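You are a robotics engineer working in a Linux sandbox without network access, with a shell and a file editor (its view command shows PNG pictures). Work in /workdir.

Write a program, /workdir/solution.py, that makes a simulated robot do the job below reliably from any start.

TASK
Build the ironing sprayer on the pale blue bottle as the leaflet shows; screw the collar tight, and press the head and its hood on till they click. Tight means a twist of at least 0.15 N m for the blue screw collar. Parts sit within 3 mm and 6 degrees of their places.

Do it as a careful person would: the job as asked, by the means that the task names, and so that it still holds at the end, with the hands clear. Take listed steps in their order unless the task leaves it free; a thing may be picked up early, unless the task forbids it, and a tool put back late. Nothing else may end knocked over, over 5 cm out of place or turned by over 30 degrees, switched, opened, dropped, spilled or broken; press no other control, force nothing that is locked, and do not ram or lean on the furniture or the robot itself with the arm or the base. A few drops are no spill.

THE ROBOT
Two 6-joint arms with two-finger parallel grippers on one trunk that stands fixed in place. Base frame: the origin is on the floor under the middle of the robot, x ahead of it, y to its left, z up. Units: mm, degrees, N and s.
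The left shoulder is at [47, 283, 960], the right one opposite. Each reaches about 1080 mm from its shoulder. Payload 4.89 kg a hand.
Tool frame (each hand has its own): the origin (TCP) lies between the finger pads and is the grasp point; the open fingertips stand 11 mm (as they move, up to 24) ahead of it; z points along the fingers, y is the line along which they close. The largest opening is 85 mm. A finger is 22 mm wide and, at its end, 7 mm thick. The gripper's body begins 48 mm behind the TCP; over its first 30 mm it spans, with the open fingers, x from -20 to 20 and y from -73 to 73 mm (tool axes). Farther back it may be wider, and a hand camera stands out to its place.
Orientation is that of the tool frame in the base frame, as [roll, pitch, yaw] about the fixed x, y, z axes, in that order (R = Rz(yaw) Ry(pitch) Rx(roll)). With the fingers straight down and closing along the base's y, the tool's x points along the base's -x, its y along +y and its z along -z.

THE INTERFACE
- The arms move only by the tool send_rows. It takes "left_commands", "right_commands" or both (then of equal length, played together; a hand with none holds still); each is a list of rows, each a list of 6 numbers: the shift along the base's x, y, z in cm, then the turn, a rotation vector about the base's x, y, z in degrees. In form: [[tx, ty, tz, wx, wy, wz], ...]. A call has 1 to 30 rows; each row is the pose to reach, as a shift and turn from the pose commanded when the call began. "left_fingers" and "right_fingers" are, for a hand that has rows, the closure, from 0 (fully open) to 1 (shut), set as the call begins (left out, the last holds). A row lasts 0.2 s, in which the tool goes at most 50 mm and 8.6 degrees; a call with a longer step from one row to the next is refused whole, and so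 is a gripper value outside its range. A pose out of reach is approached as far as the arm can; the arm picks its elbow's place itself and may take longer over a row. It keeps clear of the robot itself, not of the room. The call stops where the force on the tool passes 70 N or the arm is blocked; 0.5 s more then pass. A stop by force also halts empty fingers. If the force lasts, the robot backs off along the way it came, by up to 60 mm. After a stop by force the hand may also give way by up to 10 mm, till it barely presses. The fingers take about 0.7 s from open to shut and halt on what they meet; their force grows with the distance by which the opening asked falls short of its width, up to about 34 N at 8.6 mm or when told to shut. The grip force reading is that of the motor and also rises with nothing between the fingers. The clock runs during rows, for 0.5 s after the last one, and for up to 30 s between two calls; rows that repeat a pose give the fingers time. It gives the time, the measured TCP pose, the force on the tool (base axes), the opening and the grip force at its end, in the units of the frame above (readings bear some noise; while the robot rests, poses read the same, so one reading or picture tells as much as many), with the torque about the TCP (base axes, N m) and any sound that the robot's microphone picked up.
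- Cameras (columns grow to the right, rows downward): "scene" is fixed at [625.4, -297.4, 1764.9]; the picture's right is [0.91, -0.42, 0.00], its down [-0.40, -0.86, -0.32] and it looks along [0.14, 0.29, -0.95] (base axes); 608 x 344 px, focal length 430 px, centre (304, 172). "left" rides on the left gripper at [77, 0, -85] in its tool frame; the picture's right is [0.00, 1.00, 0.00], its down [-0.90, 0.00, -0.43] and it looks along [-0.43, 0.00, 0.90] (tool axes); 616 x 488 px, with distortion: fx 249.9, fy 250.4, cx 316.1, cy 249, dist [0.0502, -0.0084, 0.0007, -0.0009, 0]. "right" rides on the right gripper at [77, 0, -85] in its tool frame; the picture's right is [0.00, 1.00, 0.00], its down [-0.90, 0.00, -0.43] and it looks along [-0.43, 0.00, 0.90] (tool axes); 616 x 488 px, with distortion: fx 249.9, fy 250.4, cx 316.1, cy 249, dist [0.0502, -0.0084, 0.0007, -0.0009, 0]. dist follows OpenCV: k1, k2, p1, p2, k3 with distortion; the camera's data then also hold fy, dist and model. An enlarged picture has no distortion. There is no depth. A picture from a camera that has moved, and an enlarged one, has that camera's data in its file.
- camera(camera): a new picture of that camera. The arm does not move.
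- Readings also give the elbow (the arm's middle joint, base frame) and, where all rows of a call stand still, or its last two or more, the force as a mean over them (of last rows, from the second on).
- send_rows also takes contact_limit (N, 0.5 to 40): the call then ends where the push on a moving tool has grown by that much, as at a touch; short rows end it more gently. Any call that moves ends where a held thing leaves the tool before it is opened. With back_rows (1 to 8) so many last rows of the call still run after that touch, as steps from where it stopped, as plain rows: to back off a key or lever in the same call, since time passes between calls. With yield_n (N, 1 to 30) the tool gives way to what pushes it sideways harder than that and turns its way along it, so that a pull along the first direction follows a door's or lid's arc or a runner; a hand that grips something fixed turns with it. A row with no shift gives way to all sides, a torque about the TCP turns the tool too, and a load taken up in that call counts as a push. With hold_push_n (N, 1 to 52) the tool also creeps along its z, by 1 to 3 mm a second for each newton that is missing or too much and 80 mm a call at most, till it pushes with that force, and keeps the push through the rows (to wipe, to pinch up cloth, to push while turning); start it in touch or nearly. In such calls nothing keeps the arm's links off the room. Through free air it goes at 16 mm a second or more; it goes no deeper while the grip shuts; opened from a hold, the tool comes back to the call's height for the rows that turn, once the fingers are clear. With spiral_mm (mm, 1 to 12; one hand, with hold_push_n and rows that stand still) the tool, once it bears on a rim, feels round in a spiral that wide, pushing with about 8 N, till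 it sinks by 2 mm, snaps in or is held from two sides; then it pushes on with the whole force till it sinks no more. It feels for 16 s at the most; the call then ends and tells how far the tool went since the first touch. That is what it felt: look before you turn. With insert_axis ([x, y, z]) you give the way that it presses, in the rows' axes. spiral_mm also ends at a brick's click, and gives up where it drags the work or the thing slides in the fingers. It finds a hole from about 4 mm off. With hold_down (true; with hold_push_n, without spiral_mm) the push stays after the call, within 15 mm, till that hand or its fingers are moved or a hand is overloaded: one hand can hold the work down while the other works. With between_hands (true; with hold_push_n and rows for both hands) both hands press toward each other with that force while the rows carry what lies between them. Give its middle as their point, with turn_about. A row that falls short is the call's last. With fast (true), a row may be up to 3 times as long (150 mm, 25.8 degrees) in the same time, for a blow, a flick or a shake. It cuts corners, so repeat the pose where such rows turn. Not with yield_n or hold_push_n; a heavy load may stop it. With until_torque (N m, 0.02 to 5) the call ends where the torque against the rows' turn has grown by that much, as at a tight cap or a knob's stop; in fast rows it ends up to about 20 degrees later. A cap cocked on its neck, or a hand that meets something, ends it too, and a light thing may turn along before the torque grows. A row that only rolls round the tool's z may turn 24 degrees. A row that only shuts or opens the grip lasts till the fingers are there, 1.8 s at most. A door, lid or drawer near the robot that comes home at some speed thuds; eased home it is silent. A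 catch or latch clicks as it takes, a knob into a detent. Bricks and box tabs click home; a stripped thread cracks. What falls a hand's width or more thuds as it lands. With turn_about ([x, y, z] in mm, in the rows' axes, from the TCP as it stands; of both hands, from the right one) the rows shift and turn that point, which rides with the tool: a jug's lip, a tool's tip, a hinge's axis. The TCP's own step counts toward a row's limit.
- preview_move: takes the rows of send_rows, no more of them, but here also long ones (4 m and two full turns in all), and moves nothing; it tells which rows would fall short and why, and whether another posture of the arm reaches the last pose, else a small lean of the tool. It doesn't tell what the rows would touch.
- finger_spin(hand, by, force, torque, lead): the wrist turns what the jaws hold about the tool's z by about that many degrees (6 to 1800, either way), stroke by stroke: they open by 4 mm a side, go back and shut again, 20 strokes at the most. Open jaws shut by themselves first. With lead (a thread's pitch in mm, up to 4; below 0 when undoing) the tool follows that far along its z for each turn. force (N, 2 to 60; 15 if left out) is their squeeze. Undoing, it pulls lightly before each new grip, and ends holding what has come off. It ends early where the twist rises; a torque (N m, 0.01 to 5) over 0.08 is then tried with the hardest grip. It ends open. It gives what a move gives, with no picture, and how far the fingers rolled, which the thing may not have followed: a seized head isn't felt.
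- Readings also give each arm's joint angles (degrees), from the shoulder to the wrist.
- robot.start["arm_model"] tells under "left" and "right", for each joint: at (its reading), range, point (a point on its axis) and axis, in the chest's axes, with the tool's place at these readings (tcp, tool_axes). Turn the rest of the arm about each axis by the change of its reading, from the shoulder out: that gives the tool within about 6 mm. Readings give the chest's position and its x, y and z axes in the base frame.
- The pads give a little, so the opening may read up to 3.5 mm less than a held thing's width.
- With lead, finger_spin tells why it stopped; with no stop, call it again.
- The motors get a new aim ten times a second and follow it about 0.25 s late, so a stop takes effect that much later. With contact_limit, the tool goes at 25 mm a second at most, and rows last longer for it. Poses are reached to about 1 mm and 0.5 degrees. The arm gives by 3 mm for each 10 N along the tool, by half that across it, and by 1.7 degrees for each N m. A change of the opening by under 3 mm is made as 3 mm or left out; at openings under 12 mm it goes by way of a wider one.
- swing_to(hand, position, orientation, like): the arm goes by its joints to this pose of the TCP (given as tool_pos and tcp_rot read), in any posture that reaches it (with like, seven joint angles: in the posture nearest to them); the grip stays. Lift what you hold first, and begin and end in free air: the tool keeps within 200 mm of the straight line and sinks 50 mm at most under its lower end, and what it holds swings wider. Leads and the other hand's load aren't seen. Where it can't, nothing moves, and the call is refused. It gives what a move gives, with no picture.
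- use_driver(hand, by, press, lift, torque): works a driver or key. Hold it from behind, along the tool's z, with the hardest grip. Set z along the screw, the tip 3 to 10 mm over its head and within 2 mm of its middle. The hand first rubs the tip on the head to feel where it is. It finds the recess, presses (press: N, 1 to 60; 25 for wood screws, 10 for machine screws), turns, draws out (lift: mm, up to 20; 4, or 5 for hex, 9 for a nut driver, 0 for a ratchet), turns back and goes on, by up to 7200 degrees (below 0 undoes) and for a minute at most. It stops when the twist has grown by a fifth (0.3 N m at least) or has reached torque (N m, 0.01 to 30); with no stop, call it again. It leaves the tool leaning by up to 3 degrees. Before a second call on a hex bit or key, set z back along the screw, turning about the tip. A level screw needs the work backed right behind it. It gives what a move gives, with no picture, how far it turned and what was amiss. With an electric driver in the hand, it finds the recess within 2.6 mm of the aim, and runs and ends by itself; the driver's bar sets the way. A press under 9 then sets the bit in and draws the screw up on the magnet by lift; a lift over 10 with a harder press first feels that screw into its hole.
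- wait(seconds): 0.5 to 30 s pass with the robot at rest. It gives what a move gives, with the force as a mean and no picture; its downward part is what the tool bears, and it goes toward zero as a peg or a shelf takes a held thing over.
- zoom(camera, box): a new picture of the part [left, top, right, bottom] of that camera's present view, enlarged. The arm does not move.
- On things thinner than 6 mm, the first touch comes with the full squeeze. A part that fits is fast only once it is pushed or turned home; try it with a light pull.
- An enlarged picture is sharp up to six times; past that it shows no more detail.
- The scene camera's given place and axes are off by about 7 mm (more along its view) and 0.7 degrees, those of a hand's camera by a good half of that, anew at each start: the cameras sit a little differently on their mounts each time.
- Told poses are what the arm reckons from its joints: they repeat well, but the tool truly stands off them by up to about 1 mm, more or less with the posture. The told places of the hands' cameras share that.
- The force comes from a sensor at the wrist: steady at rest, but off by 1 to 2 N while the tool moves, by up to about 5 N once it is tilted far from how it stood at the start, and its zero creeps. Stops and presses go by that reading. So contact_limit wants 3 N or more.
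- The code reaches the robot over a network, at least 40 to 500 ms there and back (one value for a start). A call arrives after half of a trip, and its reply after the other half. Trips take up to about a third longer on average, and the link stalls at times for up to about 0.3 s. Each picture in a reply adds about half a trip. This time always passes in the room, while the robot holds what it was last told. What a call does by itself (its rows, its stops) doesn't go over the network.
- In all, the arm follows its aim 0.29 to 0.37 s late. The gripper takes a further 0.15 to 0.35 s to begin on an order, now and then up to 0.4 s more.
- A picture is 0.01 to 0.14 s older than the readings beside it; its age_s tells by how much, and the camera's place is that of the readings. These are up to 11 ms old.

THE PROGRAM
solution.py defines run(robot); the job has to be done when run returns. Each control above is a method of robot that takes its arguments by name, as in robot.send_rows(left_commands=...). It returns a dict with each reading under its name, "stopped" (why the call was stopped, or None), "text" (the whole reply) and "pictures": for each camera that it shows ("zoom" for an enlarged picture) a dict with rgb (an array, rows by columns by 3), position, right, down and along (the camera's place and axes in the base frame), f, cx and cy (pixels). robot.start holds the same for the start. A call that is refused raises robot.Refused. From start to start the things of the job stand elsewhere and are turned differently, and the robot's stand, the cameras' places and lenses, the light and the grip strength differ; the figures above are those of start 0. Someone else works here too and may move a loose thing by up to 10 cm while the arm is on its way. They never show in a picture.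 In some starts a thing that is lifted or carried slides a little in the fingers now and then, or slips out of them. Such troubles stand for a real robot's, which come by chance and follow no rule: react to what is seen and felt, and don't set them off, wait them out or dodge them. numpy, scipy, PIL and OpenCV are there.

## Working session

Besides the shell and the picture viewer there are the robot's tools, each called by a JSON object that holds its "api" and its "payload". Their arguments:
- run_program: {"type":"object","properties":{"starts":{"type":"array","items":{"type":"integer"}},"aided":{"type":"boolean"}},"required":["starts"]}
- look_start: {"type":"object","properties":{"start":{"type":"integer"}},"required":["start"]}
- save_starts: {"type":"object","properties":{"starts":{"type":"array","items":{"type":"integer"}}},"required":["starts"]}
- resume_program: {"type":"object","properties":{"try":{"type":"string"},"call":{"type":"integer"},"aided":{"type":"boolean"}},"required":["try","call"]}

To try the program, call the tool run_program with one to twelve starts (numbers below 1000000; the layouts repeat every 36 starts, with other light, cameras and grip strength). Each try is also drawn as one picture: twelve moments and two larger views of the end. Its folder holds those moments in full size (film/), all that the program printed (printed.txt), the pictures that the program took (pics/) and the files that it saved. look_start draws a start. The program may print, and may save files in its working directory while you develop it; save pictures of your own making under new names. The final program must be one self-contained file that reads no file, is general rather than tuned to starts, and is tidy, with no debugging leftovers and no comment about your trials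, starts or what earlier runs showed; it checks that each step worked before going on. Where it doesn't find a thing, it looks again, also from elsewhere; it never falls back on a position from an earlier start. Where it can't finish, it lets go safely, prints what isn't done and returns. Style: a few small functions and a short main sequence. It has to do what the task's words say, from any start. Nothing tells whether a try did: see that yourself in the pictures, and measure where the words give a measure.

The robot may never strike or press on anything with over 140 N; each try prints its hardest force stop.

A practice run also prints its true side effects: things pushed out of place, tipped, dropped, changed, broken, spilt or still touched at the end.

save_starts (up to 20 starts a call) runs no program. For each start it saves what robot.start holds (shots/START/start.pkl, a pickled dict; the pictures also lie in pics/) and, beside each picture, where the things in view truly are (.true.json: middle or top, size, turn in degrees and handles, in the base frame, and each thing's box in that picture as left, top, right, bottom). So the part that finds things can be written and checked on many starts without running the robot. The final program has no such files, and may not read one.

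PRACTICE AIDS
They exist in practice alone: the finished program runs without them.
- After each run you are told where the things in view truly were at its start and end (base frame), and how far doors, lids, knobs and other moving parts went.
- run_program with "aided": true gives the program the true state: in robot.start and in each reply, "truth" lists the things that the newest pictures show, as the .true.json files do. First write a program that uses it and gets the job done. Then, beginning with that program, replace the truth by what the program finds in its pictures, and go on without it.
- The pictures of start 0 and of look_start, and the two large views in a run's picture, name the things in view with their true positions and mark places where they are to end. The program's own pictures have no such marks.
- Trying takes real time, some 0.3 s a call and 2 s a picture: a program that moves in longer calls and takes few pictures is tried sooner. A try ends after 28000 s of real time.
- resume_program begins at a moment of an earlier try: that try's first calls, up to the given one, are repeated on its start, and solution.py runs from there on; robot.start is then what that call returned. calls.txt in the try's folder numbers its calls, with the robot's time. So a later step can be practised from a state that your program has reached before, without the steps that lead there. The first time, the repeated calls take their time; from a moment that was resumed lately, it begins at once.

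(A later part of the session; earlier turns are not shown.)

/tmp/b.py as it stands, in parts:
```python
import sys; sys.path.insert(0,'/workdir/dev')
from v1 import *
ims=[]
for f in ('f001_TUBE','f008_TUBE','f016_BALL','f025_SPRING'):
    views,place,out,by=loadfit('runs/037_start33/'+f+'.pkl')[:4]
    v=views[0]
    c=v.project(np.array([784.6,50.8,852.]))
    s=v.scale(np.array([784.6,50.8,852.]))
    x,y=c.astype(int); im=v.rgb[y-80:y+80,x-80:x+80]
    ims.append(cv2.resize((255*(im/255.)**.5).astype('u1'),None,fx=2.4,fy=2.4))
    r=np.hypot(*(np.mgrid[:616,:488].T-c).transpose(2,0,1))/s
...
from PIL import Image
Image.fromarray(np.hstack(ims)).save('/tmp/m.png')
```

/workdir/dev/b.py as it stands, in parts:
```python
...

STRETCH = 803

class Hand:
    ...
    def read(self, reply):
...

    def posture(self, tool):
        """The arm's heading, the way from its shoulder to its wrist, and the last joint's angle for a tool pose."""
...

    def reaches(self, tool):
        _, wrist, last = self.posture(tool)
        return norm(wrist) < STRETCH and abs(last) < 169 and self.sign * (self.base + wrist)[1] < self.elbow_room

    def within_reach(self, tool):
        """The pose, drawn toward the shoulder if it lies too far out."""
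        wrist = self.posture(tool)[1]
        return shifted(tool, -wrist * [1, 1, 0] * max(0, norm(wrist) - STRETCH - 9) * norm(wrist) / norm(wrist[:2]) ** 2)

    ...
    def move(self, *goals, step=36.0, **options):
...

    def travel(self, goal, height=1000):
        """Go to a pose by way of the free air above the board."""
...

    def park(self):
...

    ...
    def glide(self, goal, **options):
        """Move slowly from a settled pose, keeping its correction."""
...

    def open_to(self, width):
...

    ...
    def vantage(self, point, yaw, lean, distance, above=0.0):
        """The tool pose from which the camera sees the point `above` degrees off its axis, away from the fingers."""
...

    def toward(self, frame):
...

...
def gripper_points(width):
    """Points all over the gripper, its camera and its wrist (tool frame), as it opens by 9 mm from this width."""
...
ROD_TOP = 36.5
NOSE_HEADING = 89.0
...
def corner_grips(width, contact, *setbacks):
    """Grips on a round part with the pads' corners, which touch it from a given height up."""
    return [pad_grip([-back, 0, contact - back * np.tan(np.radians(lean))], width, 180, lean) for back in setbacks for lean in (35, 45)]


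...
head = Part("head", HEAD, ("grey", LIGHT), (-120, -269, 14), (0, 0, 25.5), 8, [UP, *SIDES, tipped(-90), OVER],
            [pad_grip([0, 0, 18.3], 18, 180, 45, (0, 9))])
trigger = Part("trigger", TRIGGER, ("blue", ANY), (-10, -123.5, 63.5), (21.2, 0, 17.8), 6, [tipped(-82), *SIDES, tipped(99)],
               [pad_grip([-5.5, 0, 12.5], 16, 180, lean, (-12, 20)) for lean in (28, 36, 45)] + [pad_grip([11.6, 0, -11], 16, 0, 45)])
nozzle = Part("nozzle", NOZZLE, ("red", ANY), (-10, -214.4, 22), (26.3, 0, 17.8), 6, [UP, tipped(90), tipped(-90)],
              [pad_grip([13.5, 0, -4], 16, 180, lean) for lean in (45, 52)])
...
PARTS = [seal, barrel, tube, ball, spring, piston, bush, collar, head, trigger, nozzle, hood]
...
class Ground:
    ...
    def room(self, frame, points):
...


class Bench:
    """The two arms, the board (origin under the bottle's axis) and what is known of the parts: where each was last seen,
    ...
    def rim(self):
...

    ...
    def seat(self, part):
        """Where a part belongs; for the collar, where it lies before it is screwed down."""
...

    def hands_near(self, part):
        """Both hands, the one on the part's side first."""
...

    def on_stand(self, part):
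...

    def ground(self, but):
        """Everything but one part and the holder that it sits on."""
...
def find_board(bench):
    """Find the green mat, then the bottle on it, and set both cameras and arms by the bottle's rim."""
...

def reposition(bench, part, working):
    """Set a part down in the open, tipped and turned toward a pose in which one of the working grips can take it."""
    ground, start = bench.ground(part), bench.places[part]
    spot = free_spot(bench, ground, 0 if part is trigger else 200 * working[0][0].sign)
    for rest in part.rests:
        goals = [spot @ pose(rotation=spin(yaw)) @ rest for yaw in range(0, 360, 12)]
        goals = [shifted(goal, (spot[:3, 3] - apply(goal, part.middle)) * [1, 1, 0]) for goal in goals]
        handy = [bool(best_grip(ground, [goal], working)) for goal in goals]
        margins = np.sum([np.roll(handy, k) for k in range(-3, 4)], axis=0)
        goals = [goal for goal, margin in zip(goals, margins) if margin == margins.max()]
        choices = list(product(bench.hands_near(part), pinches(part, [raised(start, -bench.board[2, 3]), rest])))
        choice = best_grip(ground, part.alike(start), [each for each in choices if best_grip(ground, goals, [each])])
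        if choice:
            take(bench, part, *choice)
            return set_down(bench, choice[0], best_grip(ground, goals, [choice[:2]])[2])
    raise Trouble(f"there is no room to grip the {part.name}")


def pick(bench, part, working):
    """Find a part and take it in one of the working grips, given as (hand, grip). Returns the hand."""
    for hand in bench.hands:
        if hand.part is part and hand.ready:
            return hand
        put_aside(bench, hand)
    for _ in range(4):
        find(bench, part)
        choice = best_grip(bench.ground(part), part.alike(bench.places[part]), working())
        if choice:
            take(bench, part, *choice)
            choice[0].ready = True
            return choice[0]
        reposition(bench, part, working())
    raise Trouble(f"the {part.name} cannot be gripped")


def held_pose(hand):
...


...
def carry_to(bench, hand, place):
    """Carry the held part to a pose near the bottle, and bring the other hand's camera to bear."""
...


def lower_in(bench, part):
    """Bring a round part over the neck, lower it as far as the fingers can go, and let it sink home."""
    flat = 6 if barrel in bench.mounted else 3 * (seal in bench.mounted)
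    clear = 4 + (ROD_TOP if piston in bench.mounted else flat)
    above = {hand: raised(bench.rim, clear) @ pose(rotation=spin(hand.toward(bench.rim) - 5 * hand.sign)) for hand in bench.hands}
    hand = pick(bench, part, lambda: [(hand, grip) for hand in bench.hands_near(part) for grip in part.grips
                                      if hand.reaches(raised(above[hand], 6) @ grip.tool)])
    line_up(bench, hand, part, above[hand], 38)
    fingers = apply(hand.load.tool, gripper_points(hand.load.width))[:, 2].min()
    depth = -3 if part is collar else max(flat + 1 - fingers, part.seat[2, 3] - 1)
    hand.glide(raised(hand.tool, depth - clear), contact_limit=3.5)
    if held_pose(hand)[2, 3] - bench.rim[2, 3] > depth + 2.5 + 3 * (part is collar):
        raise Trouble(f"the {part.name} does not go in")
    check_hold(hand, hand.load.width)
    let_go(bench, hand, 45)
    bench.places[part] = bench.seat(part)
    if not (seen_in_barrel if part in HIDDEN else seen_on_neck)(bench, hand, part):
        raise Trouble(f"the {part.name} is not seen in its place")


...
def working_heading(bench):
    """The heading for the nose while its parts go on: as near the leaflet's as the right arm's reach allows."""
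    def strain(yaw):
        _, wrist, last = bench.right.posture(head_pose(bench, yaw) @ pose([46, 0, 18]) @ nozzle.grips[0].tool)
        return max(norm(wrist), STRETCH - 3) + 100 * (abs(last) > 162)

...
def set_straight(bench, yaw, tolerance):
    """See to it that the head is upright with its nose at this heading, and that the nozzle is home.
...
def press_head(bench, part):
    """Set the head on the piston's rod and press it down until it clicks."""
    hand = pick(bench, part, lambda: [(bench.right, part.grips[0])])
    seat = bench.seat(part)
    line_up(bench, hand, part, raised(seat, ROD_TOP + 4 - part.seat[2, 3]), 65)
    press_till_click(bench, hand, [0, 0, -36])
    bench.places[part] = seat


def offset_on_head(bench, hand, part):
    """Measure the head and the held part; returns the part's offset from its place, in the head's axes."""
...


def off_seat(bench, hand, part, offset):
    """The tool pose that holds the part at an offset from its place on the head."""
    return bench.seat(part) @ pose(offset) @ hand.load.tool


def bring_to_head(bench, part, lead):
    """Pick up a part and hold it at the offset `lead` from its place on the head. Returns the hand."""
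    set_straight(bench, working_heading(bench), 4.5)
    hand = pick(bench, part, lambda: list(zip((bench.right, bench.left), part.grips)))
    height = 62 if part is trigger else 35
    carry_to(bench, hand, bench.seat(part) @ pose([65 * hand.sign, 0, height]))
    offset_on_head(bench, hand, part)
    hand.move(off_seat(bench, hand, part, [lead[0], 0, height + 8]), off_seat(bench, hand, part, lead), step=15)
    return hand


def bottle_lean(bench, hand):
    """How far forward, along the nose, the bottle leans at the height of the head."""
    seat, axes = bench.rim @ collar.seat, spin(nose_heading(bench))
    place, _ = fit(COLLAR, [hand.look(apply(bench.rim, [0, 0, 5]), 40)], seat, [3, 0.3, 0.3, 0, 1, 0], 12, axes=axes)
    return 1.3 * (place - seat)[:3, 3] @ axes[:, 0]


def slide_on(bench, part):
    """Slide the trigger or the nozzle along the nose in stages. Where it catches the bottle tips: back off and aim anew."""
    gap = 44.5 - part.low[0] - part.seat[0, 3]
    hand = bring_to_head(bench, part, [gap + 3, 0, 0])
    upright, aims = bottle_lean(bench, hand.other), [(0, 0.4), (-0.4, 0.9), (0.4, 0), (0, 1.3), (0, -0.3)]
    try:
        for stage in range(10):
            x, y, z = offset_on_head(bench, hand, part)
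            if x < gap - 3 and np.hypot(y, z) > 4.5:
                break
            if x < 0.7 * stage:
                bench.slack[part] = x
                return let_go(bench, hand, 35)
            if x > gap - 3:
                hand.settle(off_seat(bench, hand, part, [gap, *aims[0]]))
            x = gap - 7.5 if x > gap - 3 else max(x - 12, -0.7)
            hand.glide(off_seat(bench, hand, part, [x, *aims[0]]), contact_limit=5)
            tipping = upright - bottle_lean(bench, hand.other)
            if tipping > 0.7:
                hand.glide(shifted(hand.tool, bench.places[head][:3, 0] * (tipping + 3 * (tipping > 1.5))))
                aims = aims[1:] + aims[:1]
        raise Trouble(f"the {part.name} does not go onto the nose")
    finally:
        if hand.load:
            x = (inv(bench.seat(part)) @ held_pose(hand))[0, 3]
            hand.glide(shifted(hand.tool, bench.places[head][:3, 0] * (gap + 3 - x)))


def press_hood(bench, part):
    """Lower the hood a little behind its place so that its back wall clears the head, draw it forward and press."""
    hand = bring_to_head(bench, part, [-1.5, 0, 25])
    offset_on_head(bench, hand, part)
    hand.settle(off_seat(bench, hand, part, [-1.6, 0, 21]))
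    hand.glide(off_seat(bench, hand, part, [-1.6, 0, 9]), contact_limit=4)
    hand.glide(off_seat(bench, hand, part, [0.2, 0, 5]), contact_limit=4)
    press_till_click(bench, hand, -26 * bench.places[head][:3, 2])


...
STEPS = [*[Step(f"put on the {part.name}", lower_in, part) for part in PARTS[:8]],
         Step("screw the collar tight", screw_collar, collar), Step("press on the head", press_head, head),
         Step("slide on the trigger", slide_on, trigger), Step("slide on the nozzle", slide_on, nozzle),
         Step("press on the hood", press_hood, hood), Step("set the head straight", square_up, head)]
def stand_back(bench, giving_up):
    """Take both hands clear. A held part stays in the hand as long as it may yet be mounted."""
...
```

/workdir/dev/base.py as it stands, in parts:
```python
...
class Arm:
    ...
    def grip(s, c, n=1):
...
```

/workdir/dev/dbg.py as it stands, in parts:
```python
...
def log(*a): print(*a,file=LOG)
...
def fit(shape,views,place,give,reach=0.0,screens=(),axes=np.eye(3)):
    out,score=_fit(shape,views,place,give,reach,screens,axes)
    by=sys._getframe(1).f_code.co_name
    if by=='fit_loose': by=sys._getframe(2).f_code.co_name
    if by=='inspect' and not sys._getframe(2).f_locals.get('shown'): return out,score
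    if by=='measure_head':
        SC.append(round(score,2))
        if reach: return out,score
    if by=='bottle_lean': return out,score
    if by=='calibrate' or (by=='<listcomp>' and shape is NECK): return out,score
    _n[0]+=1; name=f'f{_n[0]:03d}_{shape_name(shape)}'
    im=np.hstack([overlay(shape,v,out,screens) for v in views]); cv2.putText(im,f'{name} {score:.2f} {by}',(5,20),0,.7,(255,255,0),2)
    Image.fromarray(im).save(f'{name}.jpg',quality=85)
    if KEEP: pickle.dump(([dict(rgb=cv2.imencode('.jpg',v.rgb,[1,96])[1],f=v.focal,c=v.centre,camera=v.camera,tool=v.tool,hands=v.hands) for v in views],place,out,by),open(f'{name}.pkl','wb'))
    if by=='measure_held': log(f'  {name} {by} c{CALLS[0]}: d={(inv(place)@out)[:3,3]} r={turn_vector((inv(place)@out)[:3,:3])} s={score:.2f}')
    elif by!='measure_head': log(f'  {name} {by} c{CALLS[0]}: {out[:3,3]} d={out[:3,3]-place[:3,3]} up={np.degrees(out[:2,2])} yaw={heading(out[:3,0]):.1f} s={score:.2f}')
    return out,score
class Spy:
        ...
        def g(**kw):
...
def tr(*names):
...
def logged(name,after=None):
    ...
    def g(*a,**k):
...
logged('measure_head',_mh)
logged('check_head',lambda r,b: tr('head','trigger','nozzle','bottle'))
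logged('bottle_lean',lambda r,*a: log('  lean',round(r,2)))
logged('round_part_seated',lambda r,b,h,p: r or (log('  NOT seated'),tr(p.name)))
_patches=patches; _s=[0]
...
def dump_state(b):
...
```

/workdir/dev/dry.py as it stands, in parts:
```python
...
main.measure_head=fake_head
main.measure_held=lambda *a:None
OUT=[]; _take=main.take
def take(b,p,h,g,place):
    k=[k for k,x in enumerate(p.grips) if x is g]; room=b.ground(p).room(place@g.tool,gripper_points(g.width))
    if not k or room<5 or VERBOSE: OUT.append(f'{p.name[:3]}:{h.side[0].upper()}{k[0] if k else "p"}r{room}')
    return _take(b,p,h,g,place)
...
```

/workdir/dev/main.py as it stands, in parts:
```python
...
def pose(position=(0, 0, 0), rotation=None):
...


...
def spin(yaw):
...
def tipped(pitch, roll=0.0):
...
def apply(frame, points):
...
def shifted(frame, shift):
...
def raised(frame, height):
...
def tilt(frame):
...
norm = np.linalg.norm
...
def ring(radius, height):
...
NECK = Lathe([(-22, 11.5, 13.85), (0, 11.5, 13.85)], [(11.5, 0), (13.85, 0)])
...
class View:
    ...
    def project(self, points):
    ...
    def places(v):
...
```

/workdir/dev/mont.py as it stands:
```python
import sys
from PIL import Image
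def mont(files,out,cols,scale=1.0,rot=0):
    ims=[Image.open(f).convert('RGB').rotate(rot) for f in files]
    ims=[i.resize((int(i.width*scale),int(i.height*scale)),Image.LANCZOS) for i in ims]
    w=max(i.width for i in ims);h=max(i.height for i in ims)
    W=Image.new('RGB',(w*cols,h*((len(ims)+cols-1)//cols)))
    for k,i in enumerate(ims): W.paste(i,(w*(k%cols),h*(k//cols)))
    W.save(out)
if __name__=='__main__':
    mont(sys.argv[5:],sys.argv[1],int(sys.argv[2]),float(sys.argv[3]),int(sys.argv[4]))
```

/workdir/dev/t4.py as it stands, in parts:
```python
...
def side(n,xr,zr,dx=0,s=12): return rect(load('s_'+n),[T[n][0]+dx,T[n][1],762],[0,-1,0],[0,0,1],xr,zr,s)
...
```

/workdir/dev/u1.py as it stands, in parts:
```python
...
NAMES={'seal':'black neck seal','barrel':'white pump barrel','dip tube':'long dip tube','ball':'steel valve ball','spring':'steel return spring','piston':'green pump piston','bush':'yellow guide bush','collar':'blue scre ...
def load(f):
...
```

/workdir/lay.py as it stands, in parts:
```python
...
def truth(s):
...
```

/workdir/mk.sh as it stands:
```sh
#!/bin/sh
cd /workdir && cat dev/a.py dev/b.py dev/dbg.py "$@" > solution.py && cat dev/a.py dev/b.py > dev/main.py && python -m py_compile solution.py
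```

```bash
cd /workdir && python - <<'E'
b=open('dev/b.py').read()
def rep(s,old,new):
    assert s.count(old)==1,(s.count(old),old)
    return s.replace(old,new)
b=rep(b,'STRETCH = 803','STRETCH = 812')
b=rep(b,'''    def reaches(self, tool):
        _, wrist, last = self.posture(tool)
        return norm(wrist) < STRETCH and''','''    def reaches(self, tool, spare=9):
        _, wrist, last = self.posture(tool)
        return norm(wrist) < STRETCH - spare and''')
b=rep(b,'max(0, norm(wrist) - STRETCH - 9)','max(0, norm(wrist) - STRETCH)')
b=rep(b,'''@ pose([46, 0, 18]) @ nozzle.grips[0].tool)
        return max(norm(wrist), STRETCH - 3)''','''@ pose([53, 0, 18]) @ trigger.grips[1].tool)
        return max(norm(wrist), STRETCH - 12)''')
old=b[b.index('def off_seat('):b.index('def bottle_lean(')]
b=rep(b,old,'''def off_seat(bench, hand, part, offset):
    """The tool pose that holds the part at an offset from its place on the head; tipped back where the arm is too short."""
    tools = [bench.seat(part) @ pose(offset) @ tipped(-back) @ hand.load.tool for back in range(9)]
    return next((tool for tool in tools if hand.reaches(tool, 0)), tools[0])


def glide_to(bench, hand, part, offset, **options):
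    hand.glide(shifted(hand.tool, (bench.seat(part) @ pose(offset) - held_pose(hand))[:3, 3]), **options)


def grips_at_head(bench, part, lead):
    """The right hand works from behind the head, as steeply as its reach allows, and the left hand from the front."""
    behind = [grip for grip in part.grips if grip.tool[0, 2] > 0]
    handy = [grip for grip in behind if bench.right.reaches(bench.seat(part) @ pose(lead) @ grip.tool)] or behind[-1:]
    return [(bench.right, grip) for grip in handy] + [(bench.left, grip) for grip in part.grips[len(behind):]]


def bring_to_head(bench, part, lead):
    """Pick up a part and hold it at the offset `lead` from its place on the head. Returns the hand."""
    if not bench.left.load:
        set_straight(bench, working_heading(bench), 4.5)
    hand = pick(bench, part, grips_at_head(bench, part, lead))
    if hand is bench.left:
        set_straight(bench, NOSE_HEADING, 4.5)
    height = 62 if part is trigger else 35
    carry_to(bench, hand, bench.seat(part) @ pose([65 * hand.sign, 0, height]))
    offset_on_head(bench, hand, part)
    hand.move(off_seat(bench, hand, part, [lead[0], 0, height + 8]), off_seat(bench, hand, part, lead), step=15)
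    return hand


''')
b=rep(b,'hand.glide(off_seat(bench, hand, part, [x, *aims[0]]), contact_limit=5)','glide_to(bench, hand, part, [x, *aims[0]], contact_limit=5)')
b=rep(b,'hand.glide(off_seat(bench, hand, part, [-1.6, 0, 9]), contact_limit=4)','glide_to(bench, hand, part, [-1.6, 0, 8], contact_limit=4)')
b=rep(b,'hand.glide(off_seat(bench, hand, part, [0.2, 0, 5]), contact_limit=4)','glide_to(bench, hand, part, [0.2, 0, 4], contact_limit=4)')
b=rep(b,'off_seat(bench, hand, part, [-1.6, 0, 21])','off_seat(bench, hand, part, [-1.6, 0, 20])')
b=rep(b,'-26 * bench','-25 * bench')
b=rep(b,'pick(bench, part, lambda: [(bench.right, part.grips[0])])','pick(bench, part, [(bench.right, part.grips[0])])')
b=rep(b,'''    hand = pick(bench, part, lambda: [(hand, grip) for hand in bench.hands_near(part) for grip in part.grips
                                      if hand.reaches(raised(above[hand], 6) @ grip.tool)])''','''    hand = pick(bench, part, [(hand, grip) for hand in bench.hands_near(part) for grip in part.grips
                              if hand.reaches(raised(above[hand], 6) @ grip.tool)])''')
b=b.replace('working())','working)')
open('dev/b.py','w').write(b)
d=open('dev/dbg.py').read()
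d=rep(d,"logged('check_head',lambda r,b: tr('head','trigger','nozzle','bottle'))\n","logged('set_straight',lambda r,*a: tr('head','trigger','nozzle','bottle'))\n")
d=rep(d,"logged('round_part_seated',","logged('seen_in_barrel',lambda r,b,h,p: r or (log('  NOT seated'),tr(p.name)))\nlogged('find_on_bottle')\nlogged('seen_on_neck',")
d=rep(d,"""    by=sys._getframe(1).f_code.co_name
    if by=='fit_loose': by=sys._getframe(2).f_code.co_name
    if by=='inspect' and not sys._getframe(2).f_locals.get('shown'): return out,score
""","""    fr=sys._getframe(1)
    while fr.f_code.co_name in('<genexpr>','<listcomp>','best_fit','fit_loose','swung'): fr=fr.f_back
    by=fr.f_code.co_name
    if by=='inspect' or by=='find_on_bottle' and score<.35: return out,score
    if by=='seen_in_barrel':
        spots=[views[0].project(apply(out,ring(radius,12)[:,:3])).astype(int) for radius in (1.5,5.8)]
        c=[np.median(views[0].image[e[:,1],e[:,0]],axis=0) for e in spots]; log('  BORE',fr.f_locals['part'].name,np.exp(c[0])-20,np.exp(c[1])-20,f'g-r={c[0][1]-c[1][1]-c[0][0]+c[1][0]:.2f} g={c[0][1]-c[1][1]:.2f}')
""")
d=rep(d,"if by=='calibrate' or (by=='<listcomp>' and shape is NECK): return","if by=='calibrate': return")
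open('dev/dbg.py','w').write(d)
y=open('dev/dry.py').read()
y=rep(y,"main.measure_held=lambda *a:None","main.measure_held=lambda *a:None\ndef fake_bore(b,h,p):\n    h.other.park(); h.open_to(60); h.travel(h.vantage(b.rim[:3,3],h.toward(b.rim)+175*h.sign,35,165,-10)); return True\nmain.seen_in_barrel=fake_bore")
y=rep(y,"if not k or room<5 or VERBOSE","if not k or room<5 or VERBOSE or p in(trigger,nozzle) and k[0]")
open('dev/dry.py','w').write(y)
E
./mk.sh && grep -n "pick(bench\|working" dev/b.py | head -20; nproc; (python dev/dry.py $(seq 0 17) > /tmp/d1.txt 2>&1 & python dev/dry.py $(seq 18 35) > /tmp/d2.txt 2>&1; wait); cat /tmp/d1.txt /tmp/d2.txt | grep -v 'bottle [1689]\|built\|reach [45]' | cut -c1-130
```

```text
314:            return head_pose(self, working_heading(self))
620:def reposition(bench, part, working):
621:    """Set a part down in the open, tipped and turned toward a pose in which one of the working grips can take it."""
623:    spot = free_spot(bench, ground, 0 if part is trigger else 200 * working[0][0].sign)
627:        handy = [bool(best_grip(ground, [goal], working)) for goal in goals]
638:def pick(bench, part, working):
639:    """Find a part and take it in one of the working grips, given as (hand, grip). Returns the hand."""
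646:        choice = best_grip(bench.ground(part), part.alike(bench.places[part]), working)
651:        reposition(bench, part, working)
710:    hand = pick(bench, part, [(hand, grip) for hand in bench.hands_near(part) for grip in part.grips
793:def working_heading(bench):
888:    hand = pick(bench, part, [(bench.right, part.grips[0])])
922:        set_straight(bench, working_heading(bench), 4.5)
923:    hand = pick(bench, part, grips_at_head(bench, part, lead))
2
0 [835.   0.] calls 324 8s
1 [785. 100.] calls 321 8s
2 [885.  50.] spr:R0r2 tri:R1r8 calls 336 6s
3 [885. 100.] bal:L0r3 tri:R2r8 hoo:Rpr8 calls 354 6s
4 [885. 100.] tri:R2r8 hoo:Rpr8 calls 352 6s
5 [785.   0.] hoo:Rpr8 calls 336 7s
6 [885.  50.] tri:R1r8 hoo:Rpr8 calls 352 6s
7 [885.  50.] tri:R1r8 hoo:Rpr8 calls 351 7s
8 [935.  50.] tri:R2r8 hoo:Rpr8 calls 357 6s
     reach 3 carry_to<line_up<lower_in<spring
9 [835. 150.] tri:R1r8 calls 335 6s
10 [835.   0.] calls 323 6s
11 [835.   0.] hoo:Rpr8 calls 337 8s
12 [885. 150.] tri:R2r8 noz:R1r8 calls 337 6s
13 [835. 150.] tri:R1r8 hoo:R0r1 calls 335 6s
14 [885.   0.] tri:R1r8 hoo:Rpr8 calls 337 7s
15 [885.   0.] tri:R1r8 hoo:Rpr8 calls 336 7s
16 [885.   0.] tri:R1r8 calls 322 7s
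17 [935.  50.] tri:R2r8 hoo:Rpr8 calls 355 6s
18 [885. 100.] spr:Rpr8 tri:R2r8 hoo:Rpr8 calls 364 13s
19 [785. 100.] hoo:Rpr8 calls 337 7s
20 [835. 150.] tri:R1r8 calls 336 8s
21 [835.   0.] calls 319 6s
22 [785. 150.] hoo:Rpr8 calls 339 7s
23 [835. 100.] tri:R1r8 calls 323 6s
24 [785.   0.] bal:L0r1 hoo:Rpr8 calls 337 7s
25 [835.  50.] calls 322 6s
26 [785. 150.] calls 322 6s
27 [785.   0.] calls 322 7s
28 [835. 100.] tri:R1r8 calls 323 6s
29 [935.   0.] spr:Rpr5 tri:R1r8 hoo:Rpr8 calls 366 8s
30 [835. 150.] tri:R1r8 hoo:Rpr8 calls 353 7s
31 [835.   0.] hoo:Rpr8 calls 337 7s
32 [835. 100.] tri:R1r8 calls 324 6s
33 [785.  50.] sea:L0r1 calls 321 8s
34 [835. 100.] tri:R1r8 calls 323 7s
35 [835. 100.] tri:R1r8 calls 323 5s
```

```bash
cd /workdir && sed -i 's/for back in setbacks for lean in (35, 45)\]/for back in setbacks for lean in (35, 45, 22)]/' dev/b.py && ./mk.sh && (python dev/dry.py 2 3 13 18 > /tmp/d1.txt 2>&1 & python dev/dry.py 24 29 33 8 > /tmp/d2.txt 2>&1; wait); cat /tmp/d1.txt /tmp/d2.txt | grep -v 'bottle [1689]\|built\|reach [45]' | cut -c1-130
cat > dev/u2.py <<'E'
import sys; sys.path.insert(0,'dev'); sys.path.insert(0,'.')
from u1 import *
class Fake: start=pickle.load(open('shots/0/start.pkl','rb'))
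def make(s):
    T=truth(s); b=Bench(Fake)
    B=np.array(T['yellow guide bush']['centre'])+[120,110,0] if 'yellow guide bush' in T else np.array(T['white spray head']['centre'])+[120,259,0]
    b.board=pose([B[0],B[1],762]); b.left.elbow_room=B[1]+490
    for p in PARTS:
        if p in (barrel,spring,piston,collar,hood):
            t=T[NAMES[p.name]]; b.places[p]=pose([*t['centre'][:2],762],spin(0 if p.round else t['yaw']+180))
        else: b.places[p]=b.board@p.stand
    for h in b.hands: h.travel=h.glide=h.open_to=h.move=lambda *a,**k:None
    return b
OUT=[]
class Stop(Exception): pass
def fake_take(b,p,h,g,place):
    k=[k for k,x in enumerate(p.grips) if x is g]
    OUT.append(f'{h.side[0].upper()}{k[0] if k else "p"}w{g.width:.0f}l{tilt(place@g.tool@tipped(180)):.0f}r{b.ground(p).room(place@g.tool,gripper_points(g.width))}')
    if k: raise Stop
    h.part=p
def fake_down(b,h,place):
    p=h.part; rest=min(p.rests,key=lambda r:norm(r[2,:3]-place[2,:3]))
    if norm(rest[2,:3]-place[2,:3])>.05: place=pose([*place[:2,3],762])@rest
    b.places[p]=place; h.part=None
main.take=fake_take; main.set_down=fake_down; main.find=main.set_straight=lambda *a:None
def plan(b,p):
    OUT.clear(); step=[s for s in STEPS if s.part is p][0]
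    try: step.action(b,p)
    except Stop: pass
    except Trouble as e: OUT.append('FAIL')
    return '>'.join(OUT)
def mount(b,p): b.done+=[s for s in STEPS if s.part is p]; b.places[p]=b.seat(p)
if __name__=='__main__':
    rng=np.random.default_rng(1); only=sys.argv[1]
    for s in map(int,sys.argv[2:]):
        b=make(s)
        for p in PARTS:
            home=b.places[p]; out=f'{s} {p.name}:'; t=time.time()
            if only=='all' or p.name[-3:] in only:
              for i,rest in enumerate(p.rests):
                for rep in range(2):
                    for _ in range(100):
                        q=pose([*(home[:2,3]+rng.uniform()*(b.board-home)[:2,3]+rng.normal(0,35,2)),762],spin(rng.uniform(0,360)))@rest
                        b.places[p]=q
                        if b.ground(p).room(raised(q,3),p.cloud)>=3 and not b.on_stand(p): break
                    out+=f' [{i}]'+plan(b,p)
              print(out,f'{time.time()-t:.0f}s',flush=True)
            mount(b,p)
E
(timeout 500 python dev/u2.py all 0 > /tmp/d1.txt 2>&1 & timeout 500 python dev/u2.py all 8 > /tmp/d2.txt 2>&1; wait); cat /tmp/d1.txt /tmp/d2.txt
```

```text
2 [885.  50.] tri:R1r8 calls 336 8s
3 [885. 100.] tri:R2r8 hoo:Rpr8 calls 355 7s
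13 [835. 150.] tri:R1r8 hoo:R0r1 calls 335 6s
18 [885. 100.] tri:R2r8 hoo:Rpr8 calls 350 7s
24 [785.   0.] bal:L2r3 hoo:Rpr8 calls 338 8s
29 [935.   0.] spr:R8r3 tri:R1r8 hoo:Rpr8 calls 352 7s
33 [785.  50.] calls 321 6s
8 [935.  50.] tri:R2r8 hoo:Rpr8 calls 357 7s
     reach 3 carry_to<line_up<lower_in<spring
0 seal: [0]L1w28l45r5 [0]L0w28l35r5 [1]FAIL [1]FAIL [2]Lpw22l10r8>Lpw28l0r8>Lpw28l0r8>Lpw28l0r8>FAIL [2]Lpw22l10r8>Lpw28l0r8>Lpw28l0r8>Lpw28l0r8>FAIL 29s
0 barrel: [0]L0w28l35r8 [0]L0w28l35r8 [1]R1w28l39r8 [1]L1w28l39r8 [2]Lpw18l58r5>L1w28l39r8 [2]Lpw18l58r5>L1w28l39r8 3s
0 dip tube: [0]FAIL [0]Lpw6l0r8>L4w13l42r8 1s
0 ball: [0]L4w9l45r5 [0]L4w9l45r8 1s
0 spring: [0]R0w13l35r8 [0]L0w13l35r8 [1]Rpw12l0r2>R7w13l45r8 [1]Lpw12l22r5>L7w13l45r8 3s
0 piston: [0]L0w7l35r8 [0]L0w7l35r8 [1]FAIL [1]Lpw13l0r3>Lpw13l0r8>Lpw13l0r8>Lpw13l0r8>FAIL 5s
0 bush: [0]R3w28l35r8 [0]R4w28l45r8 [1]Rpw18l10r8>Rpw28l0r8>Rpw28l0r8>Rpw28l0r8>FAIL [1]Rpw18l10r8>Rpw28l0r8>Rpw28l0r8>Rpw28l0r8>FAIL 21s
0 collar: [0]R0w36l35r8 [0]R2w36l22r8 [1]R4w36l45r5 [1]R1w36l45r8 [2]Rpw36l55r8>R1w36l45r8 [2]Rpw36l55r8>R1w36l45r8 3s
0 head: [0]R0w18l45r1 [0]Rpw62l10r5>R0w18l45r8 [1]Lpw62l35r8>Rpw62l35r8>R0w18l45r8 [1]FAIL [2]Rpw27l0r8>Rpw62l0r8>Rpw62l0r8>Rpw62l0r8>FAIL [2]Rpw27l10r8>Rpw62l0r8>Rpw62l0r8>Rpw62l0r8>FAIL [3]Rpw18l45r8>R0w18l45r8 [3]Rpw18l0r8>Rpw27l45r8>Rpw62l35r3>R0w18l45r8 [4]Rpw18l23r5>Rpw27l35r8>Rpw62l0r8>Rpw62l45r8>FAIL [4]Rpw62l35r8>Rpw62l35r8>R0w18l45r8 15s
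0 trigger: [0]Rpw16l10r8>L3w16l37r8 [0]Rpw16l0r8>L3w16l37r8 [1]Rpw10l35r8>Lpw10l0r8>Lpw10l0r8>Lpw10l0r8>FAIL [1]Rpw10l22r2>Lpw10l0r8>Lpw10l0r8>Lpw10l0r8>FAIL [2]Rpw54l0r8>Lpw10l0r8>Lpw10l0r8>Lpw10l0r8>FAIL [2]Rpw10l22r1>Lpw10l0r8>Lpw10l0r8>Lpw10l0r8>FAIL [3]FAIL [3]Rpw16l0r8>Lpw16l0r8>Lpw16l0r8>Lpw16l0r8>FAIL 35s
0 nozzle: [0]Rpw16l0r5>R0w16l45r8 [0]Rpw19l10r8>R0w16l45r8 [1]Rpw16l22r5>Rpw16l45r8>R0w16l45r8 [1]Rpw16l35r5>R0w16l45r8 [2]Rpw16l45r8>R0w16l45r8 [2]Rpw16l45r5>R0w16l45r8 4s
0 hood: [0]R0w25l45r5 [0]Rpw25l0r8>R0w25l45r8 [1]Rpw41l35r8>R0w25l45r8 [1]Rpw41l45r8>R0w25l45r8 [2]Rpw23l0r8>Rpw41l45r8>R0w25l45r8 [2]Rpw41l45r8>R0w25l45r8 [3]Rpw23l45r8>Rpw41l45r8>R0w25l45r8 [3]Rpw25l35r3>R0w25l45r8 [4]Rpw25l45r5>R0w25l45r8 [4]Rpw25l45r8>R0w25l45r8 [5]Rpw41l45r8>Rpw41l0r8>Rpw41l0r8>Rpw41l0r8>FAIL [5]Rpw41l45r8>Rpw41l0r8>Rpw41l0r8>Rpw41l0r8>FAIL 15s
8 seal: [0]Lpw28l10r1>L0w28l35r8 [0]L1w28l45r8 [1]Lpw28l43r5>L0w28l35r8 [1]FAIL [2]Lpw22l10r8>Lpw28l0r8>Lpw28l0r8>Lpw28l0r8>FAIL [2]Lpw28l0r8>Lpw28l0r8>Lpw28l0r8>Lpw28l0r8>FAIL 30s
8 barrel: [0]L0w28l35r8 [0]L0w28l35r8 [1]R1w28l39r8 [1]R1w28l39r8 [2]Lpw18l58r3>L1w28l39r8 [2]Lpw18l58r8>L1w28l39r8 2s
8 dip tube: [0]Lpw6l0r8>L4w13l42r8 [0]Lpw6l10r5>L4w13l42r8 1s
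8 ball: [0]L4w9l45r8 [0]R3w9l35r8 1s
8 spring: [0]R0w13l35r8 [0]R7w13l45r5 [1]Lpw12l22r8>L7w13l45r8 [1]FAIL 2s
8 piston: [0]L0w7l35r8 [0]L0w7l35r8 [1]FAIL [1]FAIL 2s
8 bush: [0]R4w28l45r8 [0]R3w28l35r8 [1]Rpw18l10r8>Rpw28l0r8>Rpw28l0r8>Rpw28l0r8>FAIL [1]Rpw28l0r8>Rpw28l0r8>Rpw28l0r8>Rpw28l0r8>FAIL 28s
8 collar: [0]R0w36l35r8 [0]R3w36l35r5 [1]Rpw36l0r8>R1w36l45r8 [1]FAIL [2]Rpw36l45r8>R1w36l45r8 [2]Rpw36l45r8>R1w36l45r8 5s
8 head: [0]Rpw62l10r5>R0w18l45r8 [0]Lpw62l10r8>R0w18l45r8 [1]FAIL [1]Rpw27l0r8>Rpw62l45r8>R0w18l45r8 [2]Rpw27l10r8>Rpw62l45r8>R0w18l45r8 [2]Rpw62l45r8>R0w18l45r8 [3]Rpw27l45r8>Rpw62l45r8>R0w18l45r8 [3]Rpw18l45r8>R0w18l45r8 [4]Rpw61l45r8>Rpw62l0r8>Rpw62l0r8>Rpw62l0r8>FAIL [4]Rpw62l45r8>Rpw62l0r8>Rpw62l0r8>Rpw62l0r8>FAIL 13s
8 trigger: [0]Rpw16l0r8>L3w16l37r8 [0]Rpw16l22r5>L3w16l37r8 [1]FAIL [1]FAIL [2]FAIL [2]FAIL [3]FAIL [3]FAIL 12s
8 nozzle: [0]FAIL [0]FAIL [1]FAIL [1]FAIL [2]FAIL [2]FAIL 7s
8 hood: [0]FAIL [0]R0w25l45r8 [1]FAIL [1]Rpw41l10r8>Rpw41l0r8>Rpw41l0r8>Rpw41l0r8>FAIL [2]Rpw41l45r8>R0w25l45r8 [2]Rpw41l45r8>R0w25l45r8 [3]R0w25l45r8 [3]FAIL [4]Rpw25l35r8>R0w25l45r8 [4]Rpw23l45r8>Rpw41l45r8>R0w25l45r5 [5]Rpw41l35r8>Rpw41l0r8>Rpw41l0r8>Rpw41l0r8>FAIL [5]Rpw41l35r1>Rpw41l0r8>Rpw41l0r8>Rpw41l0r8>FAIL 18s
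```

```bash
cd /workdir && python -c "import mujoco" 2>&1 | tail -1; cat > dev/x2.py <<'E'
def _run(robot):
    b=Bench(robot); find_board(b); dump_state(b)
    odd=robot.start['left_tool_pos'][0]; frac=1.0 if b.board[0,3]<810 else 0.6
    for p in PARTS:
        try:
            if p.round:
                clear=4+(ROD_TOP if p in (bush,collar) else 6)
                above={h:raised(b.rim,clear)@pose(rotation=spin(h.toward(b.rim)-5*h.sign)) for h in b.hands}
                h=pick(b,p,[(h,g) for h in b.hands_near(p) for g in p.grips if h.reaches(raised(above[h],6)@g.tool)])
                goal=above[h]@pose([-38,0,6])
            else:
                h=pick(b,p,[(b.right,p.grips[0])]); seat=b.seat(head)
                goal=raised(seat,15)@pose([-65,0,6]) if p is head else seat@p.seat@pose([-65,0,62 if p is trigger else 35])
            start=held_pose(h); goal[:2,3]=start[:2,3]+frac*(goal[:2,3]-start[:2,3])
            t=goal@h.load.tool; h.travel(t,t[2,3]+12); h.part=h.load=None; h.ready=False
            try: h.open_to(h.width+6)
            except Trouble: pass
            robot.wait(seconds=3); h.park(); robot.camera(camera='scene')
            log('DROP',p.name,(goal-b.board)[:3,3]); tr(p.name)
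            for n,(c,t) in TRUTH.items():
                if c>=CALLS[0]-1 and p.name in n and (p is not head or 'hood' not in n): log('LAND',p.name,np.array(t['centre'])-b.board[:3,3],t['tilt'])
            b.places.pop(p)
        except Trouble as e:
            log('!!',p.name,e); stand_back(b,True)
E
./mk.sh dev/x2.py
```

```text
(no output)
```

{"api": "run_program", "payload": {"starts": [27,21], "aided": true}}

```text
start 27: the program ran to its end; ended at 683 s after 324 calls; force stops 0; side effects: none; picture: runs/038_start27/film.png
truly, at the start (base frame, mm): black neck seal middle [665.0, 110.0, 774.0], turned -90.0 degrees; white pump barrel middle [612.0, -86.0, 788.0], turned -168.0 degrees; long dip tube middle [665.0, 240.0, 802.0], turned -90.0 degrees; steel return spring middle [726.0, 63.0, 774.0], turned -43.0 degrees; green pump piston middle [713.0, 152.0, 785.0], turned -81.0 degrees; yellow guide bush middle [665.0, -110.0, 774.0], turned -90.0 degrees; blue trigger middle [775.0, -119.0, 806.0], turned -90.0 degrees; red spray nozzle middle [775.0, -205.0, 784.0], turned -90.0 degrees; blue screw collar middle [711.0, -262.0, 773.0], turned 1.0 degrees; white spray head middle [665.0, -259.0, 789.0], turned -90.0 degrees; blue head hood middle [732.0, -380.0, 773.0], turned 119.0 degrees
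truly, at the end (base frame, mm): black neck seal middle [711.0, 27.0, 766.0], turned 73.0 degrees; white pump barrel middle [618.0, -100.0, 773.0], turned 112.0 degrees; long dip tube middle [762.0, 89.0, 767.0], turned -49.0 degrees; steel return spring middle [726.0, 64.0, 774.0], turned -42.0 degrees; green pump piston middle [652.0, -50.0, 767.0], turned -26.0 degrees; yellow guide bush middle [665.0, -111.0, 774.0], turned -88.0 degrees; blue trigger middle [785.0, -90.0, 767.0], turned 121.0 degrees; red spray nozzle middle [719.0, -54.0, 770.0], turned -166.0 degrees; blue screw collar middle [690.0, -59.0, 773.0], turned 3.0 degrees; white spray head middle [729.0, -125.0, 771.0], turned 55.0 degrees; blue head hood middle [767.0, -56.0, 781.0], turned 170.0 degrees
truly, parts that move: top left built-in cupboard drawer slides from 0 (shut) to 353 (open) mm: 0 at the start, 0 to 0 on the way, 0 at the end; left built-in cupboard door turns from 0 (shut) to 108 (open) degrees: 0 at the start, 0 to 0 on the way, 0 at the end; right built-in cupboard door turns from 0 (shut) to 108 (open) degrees: 0 at the start, 0 to 0 on the way, 0 at the end

start 21: the program ran to its end; ended at 579 s after 290 calls; force stops 0; side effects: sp hood on the floor; picture: runs/038_start21/film.png
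truly, at the start (base frame, mm): black neck seal middle [715.0, 110.0, 774.0], turned -90.0 degrees; white pump barrel middle [658.0, 96.0, 788.0], turned 104.0 degrees; long dip tube middle [715.0, 240.0, 802.0], turned -90.0 degrees; steel return spring middle [855.0, 57.0, 774.0], turned 19.0 degrees; green pump piston middle [855.0, 133.0, 785.0], turned 167.0 degrees; yellow guide bush middle [715.0, -110.0, 774.0], turned -90.0 degrees; blue trigger middle [825.0, -119.0, 806.0], turned -90.0 degrees; red spray nozzle middle [825.0, -205.0, 784.0], turned -90.0 degrees; blue screw collar middle [817.0, -335.0, 773.0], turned 1.0 degrees; white spray head middle [715.0, -259.0, 789.0], turned -90.0 degrees; blue head hood middle [797.0, -281.0, 773.0], turned -113.0 degrees
truly, at the end (base frame, mm): black neck seal middle [763.0, 48.0, 766.0], turned -25.0 degrees; white pump barrel middle [698.0, 56.0, 773.0], turned 83.0 degrees; long dip tube middle [729.0, 100.0, 767.0], turned 111.0 degrees; steel return spring middle [869.0, 114.0, 768.0], turned -39.0 degrees; green pump piston middle [823.0, 67.0, 785.0], turned 164.0 degrees; yellow guide bush middle [760.0, -12.0, 766.0], turned 120.0 degrees; blue trigger middle [831.0, -83.0, 770.0], turned -86.0 degrees; red spray nozzle middle [830.0, -108.0, 782.0], turned -89.0 degrees; blue screw collar middle [799.0, -172.0, 773.0], turned -32.0 degrees; white spray head middle [759.0, -119.0, 771.0], turned -72.0 degrees; blue head hood middle [-64.0, 297.0, 12.0], turned 175.0 degrees
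truly, parts that move: top left built-in cupboard drawer slides from 0 (shut) to 353 (open) mm: 0 at the start, 0 to 0 on the way, 0 at the end; left built-in cupboard door turns from 0 (shut) to 108 (open) degrees: 0 at the start, 0 to 0 on the way, 0 at the end
```

```bash
cd /workdir && for s in 27 21; do grep -h "DROP\|LAND\|!!\|Trace\|Error\|take \|inspect" runs/038_start$s/log.txt | grep -v "f0" | cut -c1-130; echo; done; python -c "import mujoco; print(mujoco.__version__)"
```

```text
  take seal left [0] w=27.8 yaw=144 lean=35 room=8
DROP seal [-31.09  21.85 140.5 ]
LAND seal [-73.86  27.21   3.4 ] 0
  take barrel right [0] w=27.8 yaw=-138 lean=35 room=8
DROP barrel [-31.1  -21.83 140.5 ]
LAND barrel [-119.86  -70.79   10.4 ] 84
  take dip tube left [0] w=13.1 yaw=156 lean=35 room=8
DROP dip tube [-31.09  21.85 140.5 ]
LAND dip tube [-21.86  88.21   4.4 ] 87
  inspect ball n=2 [769.95 119.59 778.3 ] up=[0. 0. 1.] yaw=90 s=0.66
  take ball left [0] w=8.6 yaw=150 lean=35 room=8
DROP ball [-31.09  21.85 140.5 ]
LAND ball [-31.86  22.21  31.4 ] 22
  inspect spring n=2 [690.87 -64.45 768.53] up=[-1. -0. -0.] yaw=-179 s=0.37
  inspect spring n=8 [885.49 289.21 768.55] up=[-1. -0.  0.] yaw=-238 s=0.22
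!! find_on_bottle c174: the spring was not found
!! spring the spring was not found
  take piston left [0] w=7.2 yaw=150 lean=35 room=8
DROP piston [-31.09  21.85 140.5 ]
LAND piston [-132.86  -49.79    4.4 ] 95
  take bush right [0] w=27.8 yaw=-144 lean=35 room=8
!! bush the fingers met something beside the bush
  take collar right [0] w=35.8 yaw=-30 lean=35 room=8
DROP collar [-31.1  -21.83 171.  ]
LAND collar [-94.86 -58.79  10.4 ] 180
  take head right [0] w=18.0 yaw=-90 lean=45 room=8
DROP head [ -1.13 -64.99 171.  ]
LAND head [ -55.86 -124.79    8.4 ] 90
  take trigger right [0] w=16.0 yaw=-90 lean=28 room=8
DROP trigger [ -0.76 -43.79 229.8 ]
LAND trigger [  4.14 -85.79   4.4 ] 99
  take nozzle right [0] w=16.0 yaw=-90 lean=45 room=8
DROP nozzle [ -0.68 -38.69 202.8 ]
LAND nozzle [-65.86 -53.79   7.4 ] 90
  inspect hood n=2 [ 731.2  -380.38  762.6 ] up=[0. 0. 1.] yaw=-61 s=0.76
  take hood right [0] w=25.0 yaw=119 lean=45 room=8
DROP hood [ -1.2  -68.99 194.2 ]
LAND hood [-17.86 -55.79  18.4 ] 90

  take seal left [0] w=27.8 yaw=72 lean=35 room=8
DROP seal [-67.02  56.56 140.5 ]
LAND seal [-71.89  48.32   3.26] 0
  take barrel left [0] w=27.8 yaw=144 lean=35 room=8
DROP barrel [-89.87  51.17 140.5 ]
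LAND barrel [-136.89   56.32   10.26] 84
  take dip tube left [0] w=13.1 yaw=156 lean=35 room=8
DROP dip tube [-67.09 108.36 140.5 ]
LAND dip tube [-105.89  100.32    4.26] 87
  take ball left [0] w=8.6 yaw=150 lean=35 room=8
DROP ball [-24.96  60.6  140.5 ]
LAND ball [-23.89  60.32   3.26] 9
  take spring left [4] w=12.6 yaw=90 lean=45 room=5
DROP spring [-10.99  35.54 140.5 ]
LAND spring [ 34.11 114.32   5.26] 90
  take piston left [0] w=7.2 yaw=150 lean=35 room=8
DROP piston [-10.94  66.55 140.5 ]
LAND piston [-11.89  67.32  22.26] 0
  take bush right [0] w=27.8 yaw=-144 lean=35 room=8
DROP bush [-67.03 -56.76 171.  ]
LAND bush [-74.89 -11.68   3.26] 180
  take collar right [0] w=35.8 yaw=-102 lean=35 room=8
DROP collar [ -26.36 -146.4   171.  ]
LAND collar [ -39.89 -170.68   10.26] 180
  take head right [0] w=18.0 yaw=-90 lean=45 room=8
DROP head [ -48.74 -147.15  171.  ]
LAND head [ -75.89 -118.68    8.26] 90
  take trigger right [0] w=16.0 yaw=-90 lean=28 room=8
DROP trigger [ -4.57 -68.97 229.8 ]
LAND trigger [ -2.89 -76.68   7.26] 82
  take nozzle right [0] w=16.0 yaw=-90 lean=45 room=3
DROP nozzle [  -4.54 -108.86  202.8 ]
LAND nozzle [  -4.89 -107.68   19.26] 8
  inspect hood n=2 [ 796.73 -281.54  762.74] up=[0. 0. 1.] yaw=67 s=0.78
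  take hood right [0] w=25.0 yaw=-113 lean=45 room=8
DROP hood [ -16.1  -153.97  194.2 ]
LAND hood [-898.89  297.32 -750.74] 90

3.10.0
```

```bash
cd /workdir && grep -n "survey" runs/038_start27/log.txt | sed -n 1,18p | cut -c1-210; cd runs/038_start27; python ../../dev/mont.py /tmp/m.png 2 1.1 0 survey01.jpg survey07.jpg
```

```text
3:  survey 1 left c35 seal:1.19x1 dip tube:1.05x1 ball:0.97x1 spring:0.92x1[-59, 61] piston:0.91x1[-73, 151]
4:  survey 2 right c38 barrel:0.85x1[-173, -86] spring:0.93x1[-60, 62] bush:1.43x1 collar:0.86x1[-73, -263] head:1.25x1 trigger:1.25x1 nozzle:1.49x1 hood:0.93x4[-53, -380]
5:  survey 3 left c41 seal:1.22x1 dip tube:1.05x1 ball:1.07x1 spring:0.94x1[-59, 62] piston:0.92x1[-72, 151]
11:  survey 4 right c61 seal:0.88x1[-75, 26] barrel:0.85x1[-173, -86] spring:0.96x1[-60, 63] bush:1.46x1 collar:0.86x1[-73, -263] head:1.26x1 trigger:1.22x1 nozzle:1.43x1 hood:0.94x4[-53, -380]
17:  survey 5 left c81 seal:0.82x1[-75, 27] dip tube:1.06x1 ball:1.03x1 spring:0.93x1[-59, 62] piston:0.90x1[-72, 151]
24:  survey 6 left c103 seal:0.88x1[-74, 26] piston:0.92x1[-72, 150]
25:  survey 7 right c106 seal:0.86x1[-75, 26] bush:1.42x1 collar:0.87x1[-73, -263] head:1.27x3 trigger:1.23x1 nozzle:1.40x1 hood:0.94x4[-54, -380]
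26:  survey 8 left c109 seal:0.89x1[-75, 27] piston:0.91x1[-72, 151]
27:  survey 9 right c112 seal:0.88x1[-75, 26] bush:1.40x1 collar:0.86x1[-73, -263] head:1.26x3 trigger:1.22x1 nozzle:1.47x1 hood:0.94x5[-54, -380]
28:  survey 10 left c115 seal:0.86x1[-74, 26] ball:0.91x2 piston:0.92x1[-73, 151]
37:  survey 11 left c141 seal:0.90x1[-74, 26] piston:0.89x1[-72, 151]
38:  survey 12 right c144 seal:0.86x1[-75, 26] bush:1.40x1 collar:0.87x1[-73, -263] head:1.25x3 trigger:1.23x1 nozzle:1.41x1 hood:0.93x4[-54, -380]
39:  survey 13 left c147 seal:0.83x1[-75, 27] piston:0.92x1[-72, 151]
40:  survey 14 right c150 seal:0.88x1[-75, 26] bush:1.43x1 collar:0.87x1[-73, -263] head:1.26x3 trigger:1.27x1 nozzle:1.48x1 hood:0.93x4[-53, -380]
41:  survey 15 left c153 seal:0.88x1[-74, 26] spring:0.58x2[-122, -67] piston:0.94x1[-73, 151]
44:  survey 16 right c160 seal:0.84x1[-75, 26] bush:1.42x1 head:1.32x3 trigger:1.29x1 nozzle:1.25x1 hood:0.90x2[-54, -381]
45:  survey 17 left c163 seal:0.88x1[-74, 26] ball:0.72x1[-118, 171] spring:0.68x8[99, 204] piston:0.92x1[-72, 151]
48:  survey 18 right c170 seal:0.86x3[-75, 26] bush:1.44x1 collar:0.89x1[-73, -262] head:1.27x3 trigger:0.98x1 nozzle:1.45x1 hood:0.93x4[-53, -380]
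```

View /tmp/m.png

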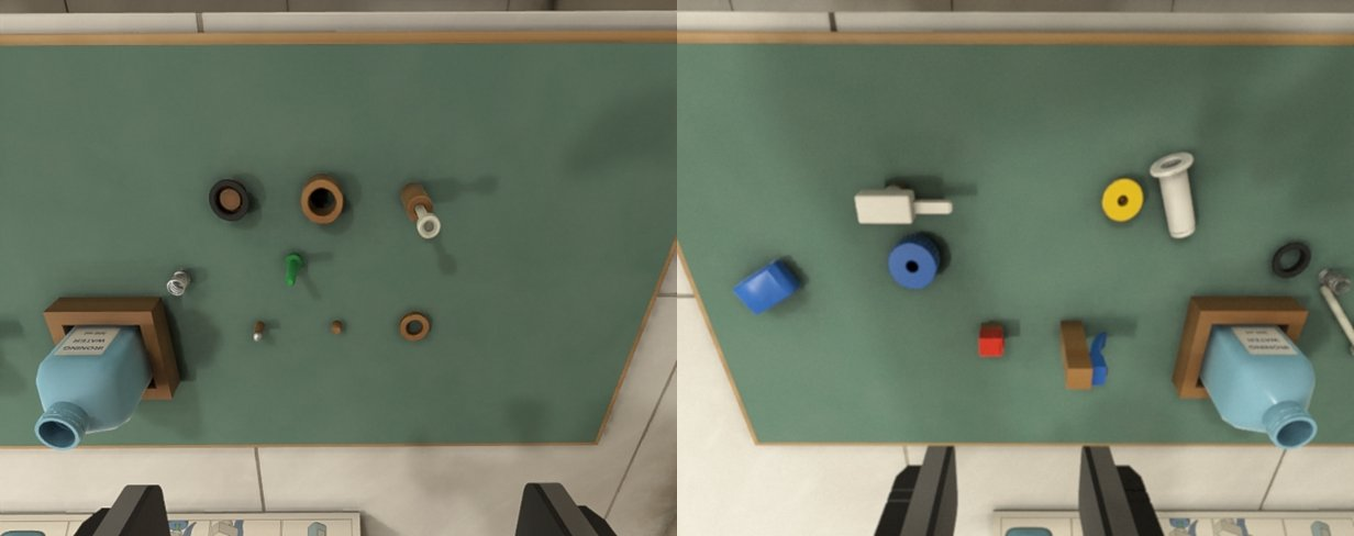

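```bash
cd /workdir && ./mk.sh
```

```text
(no output)
```

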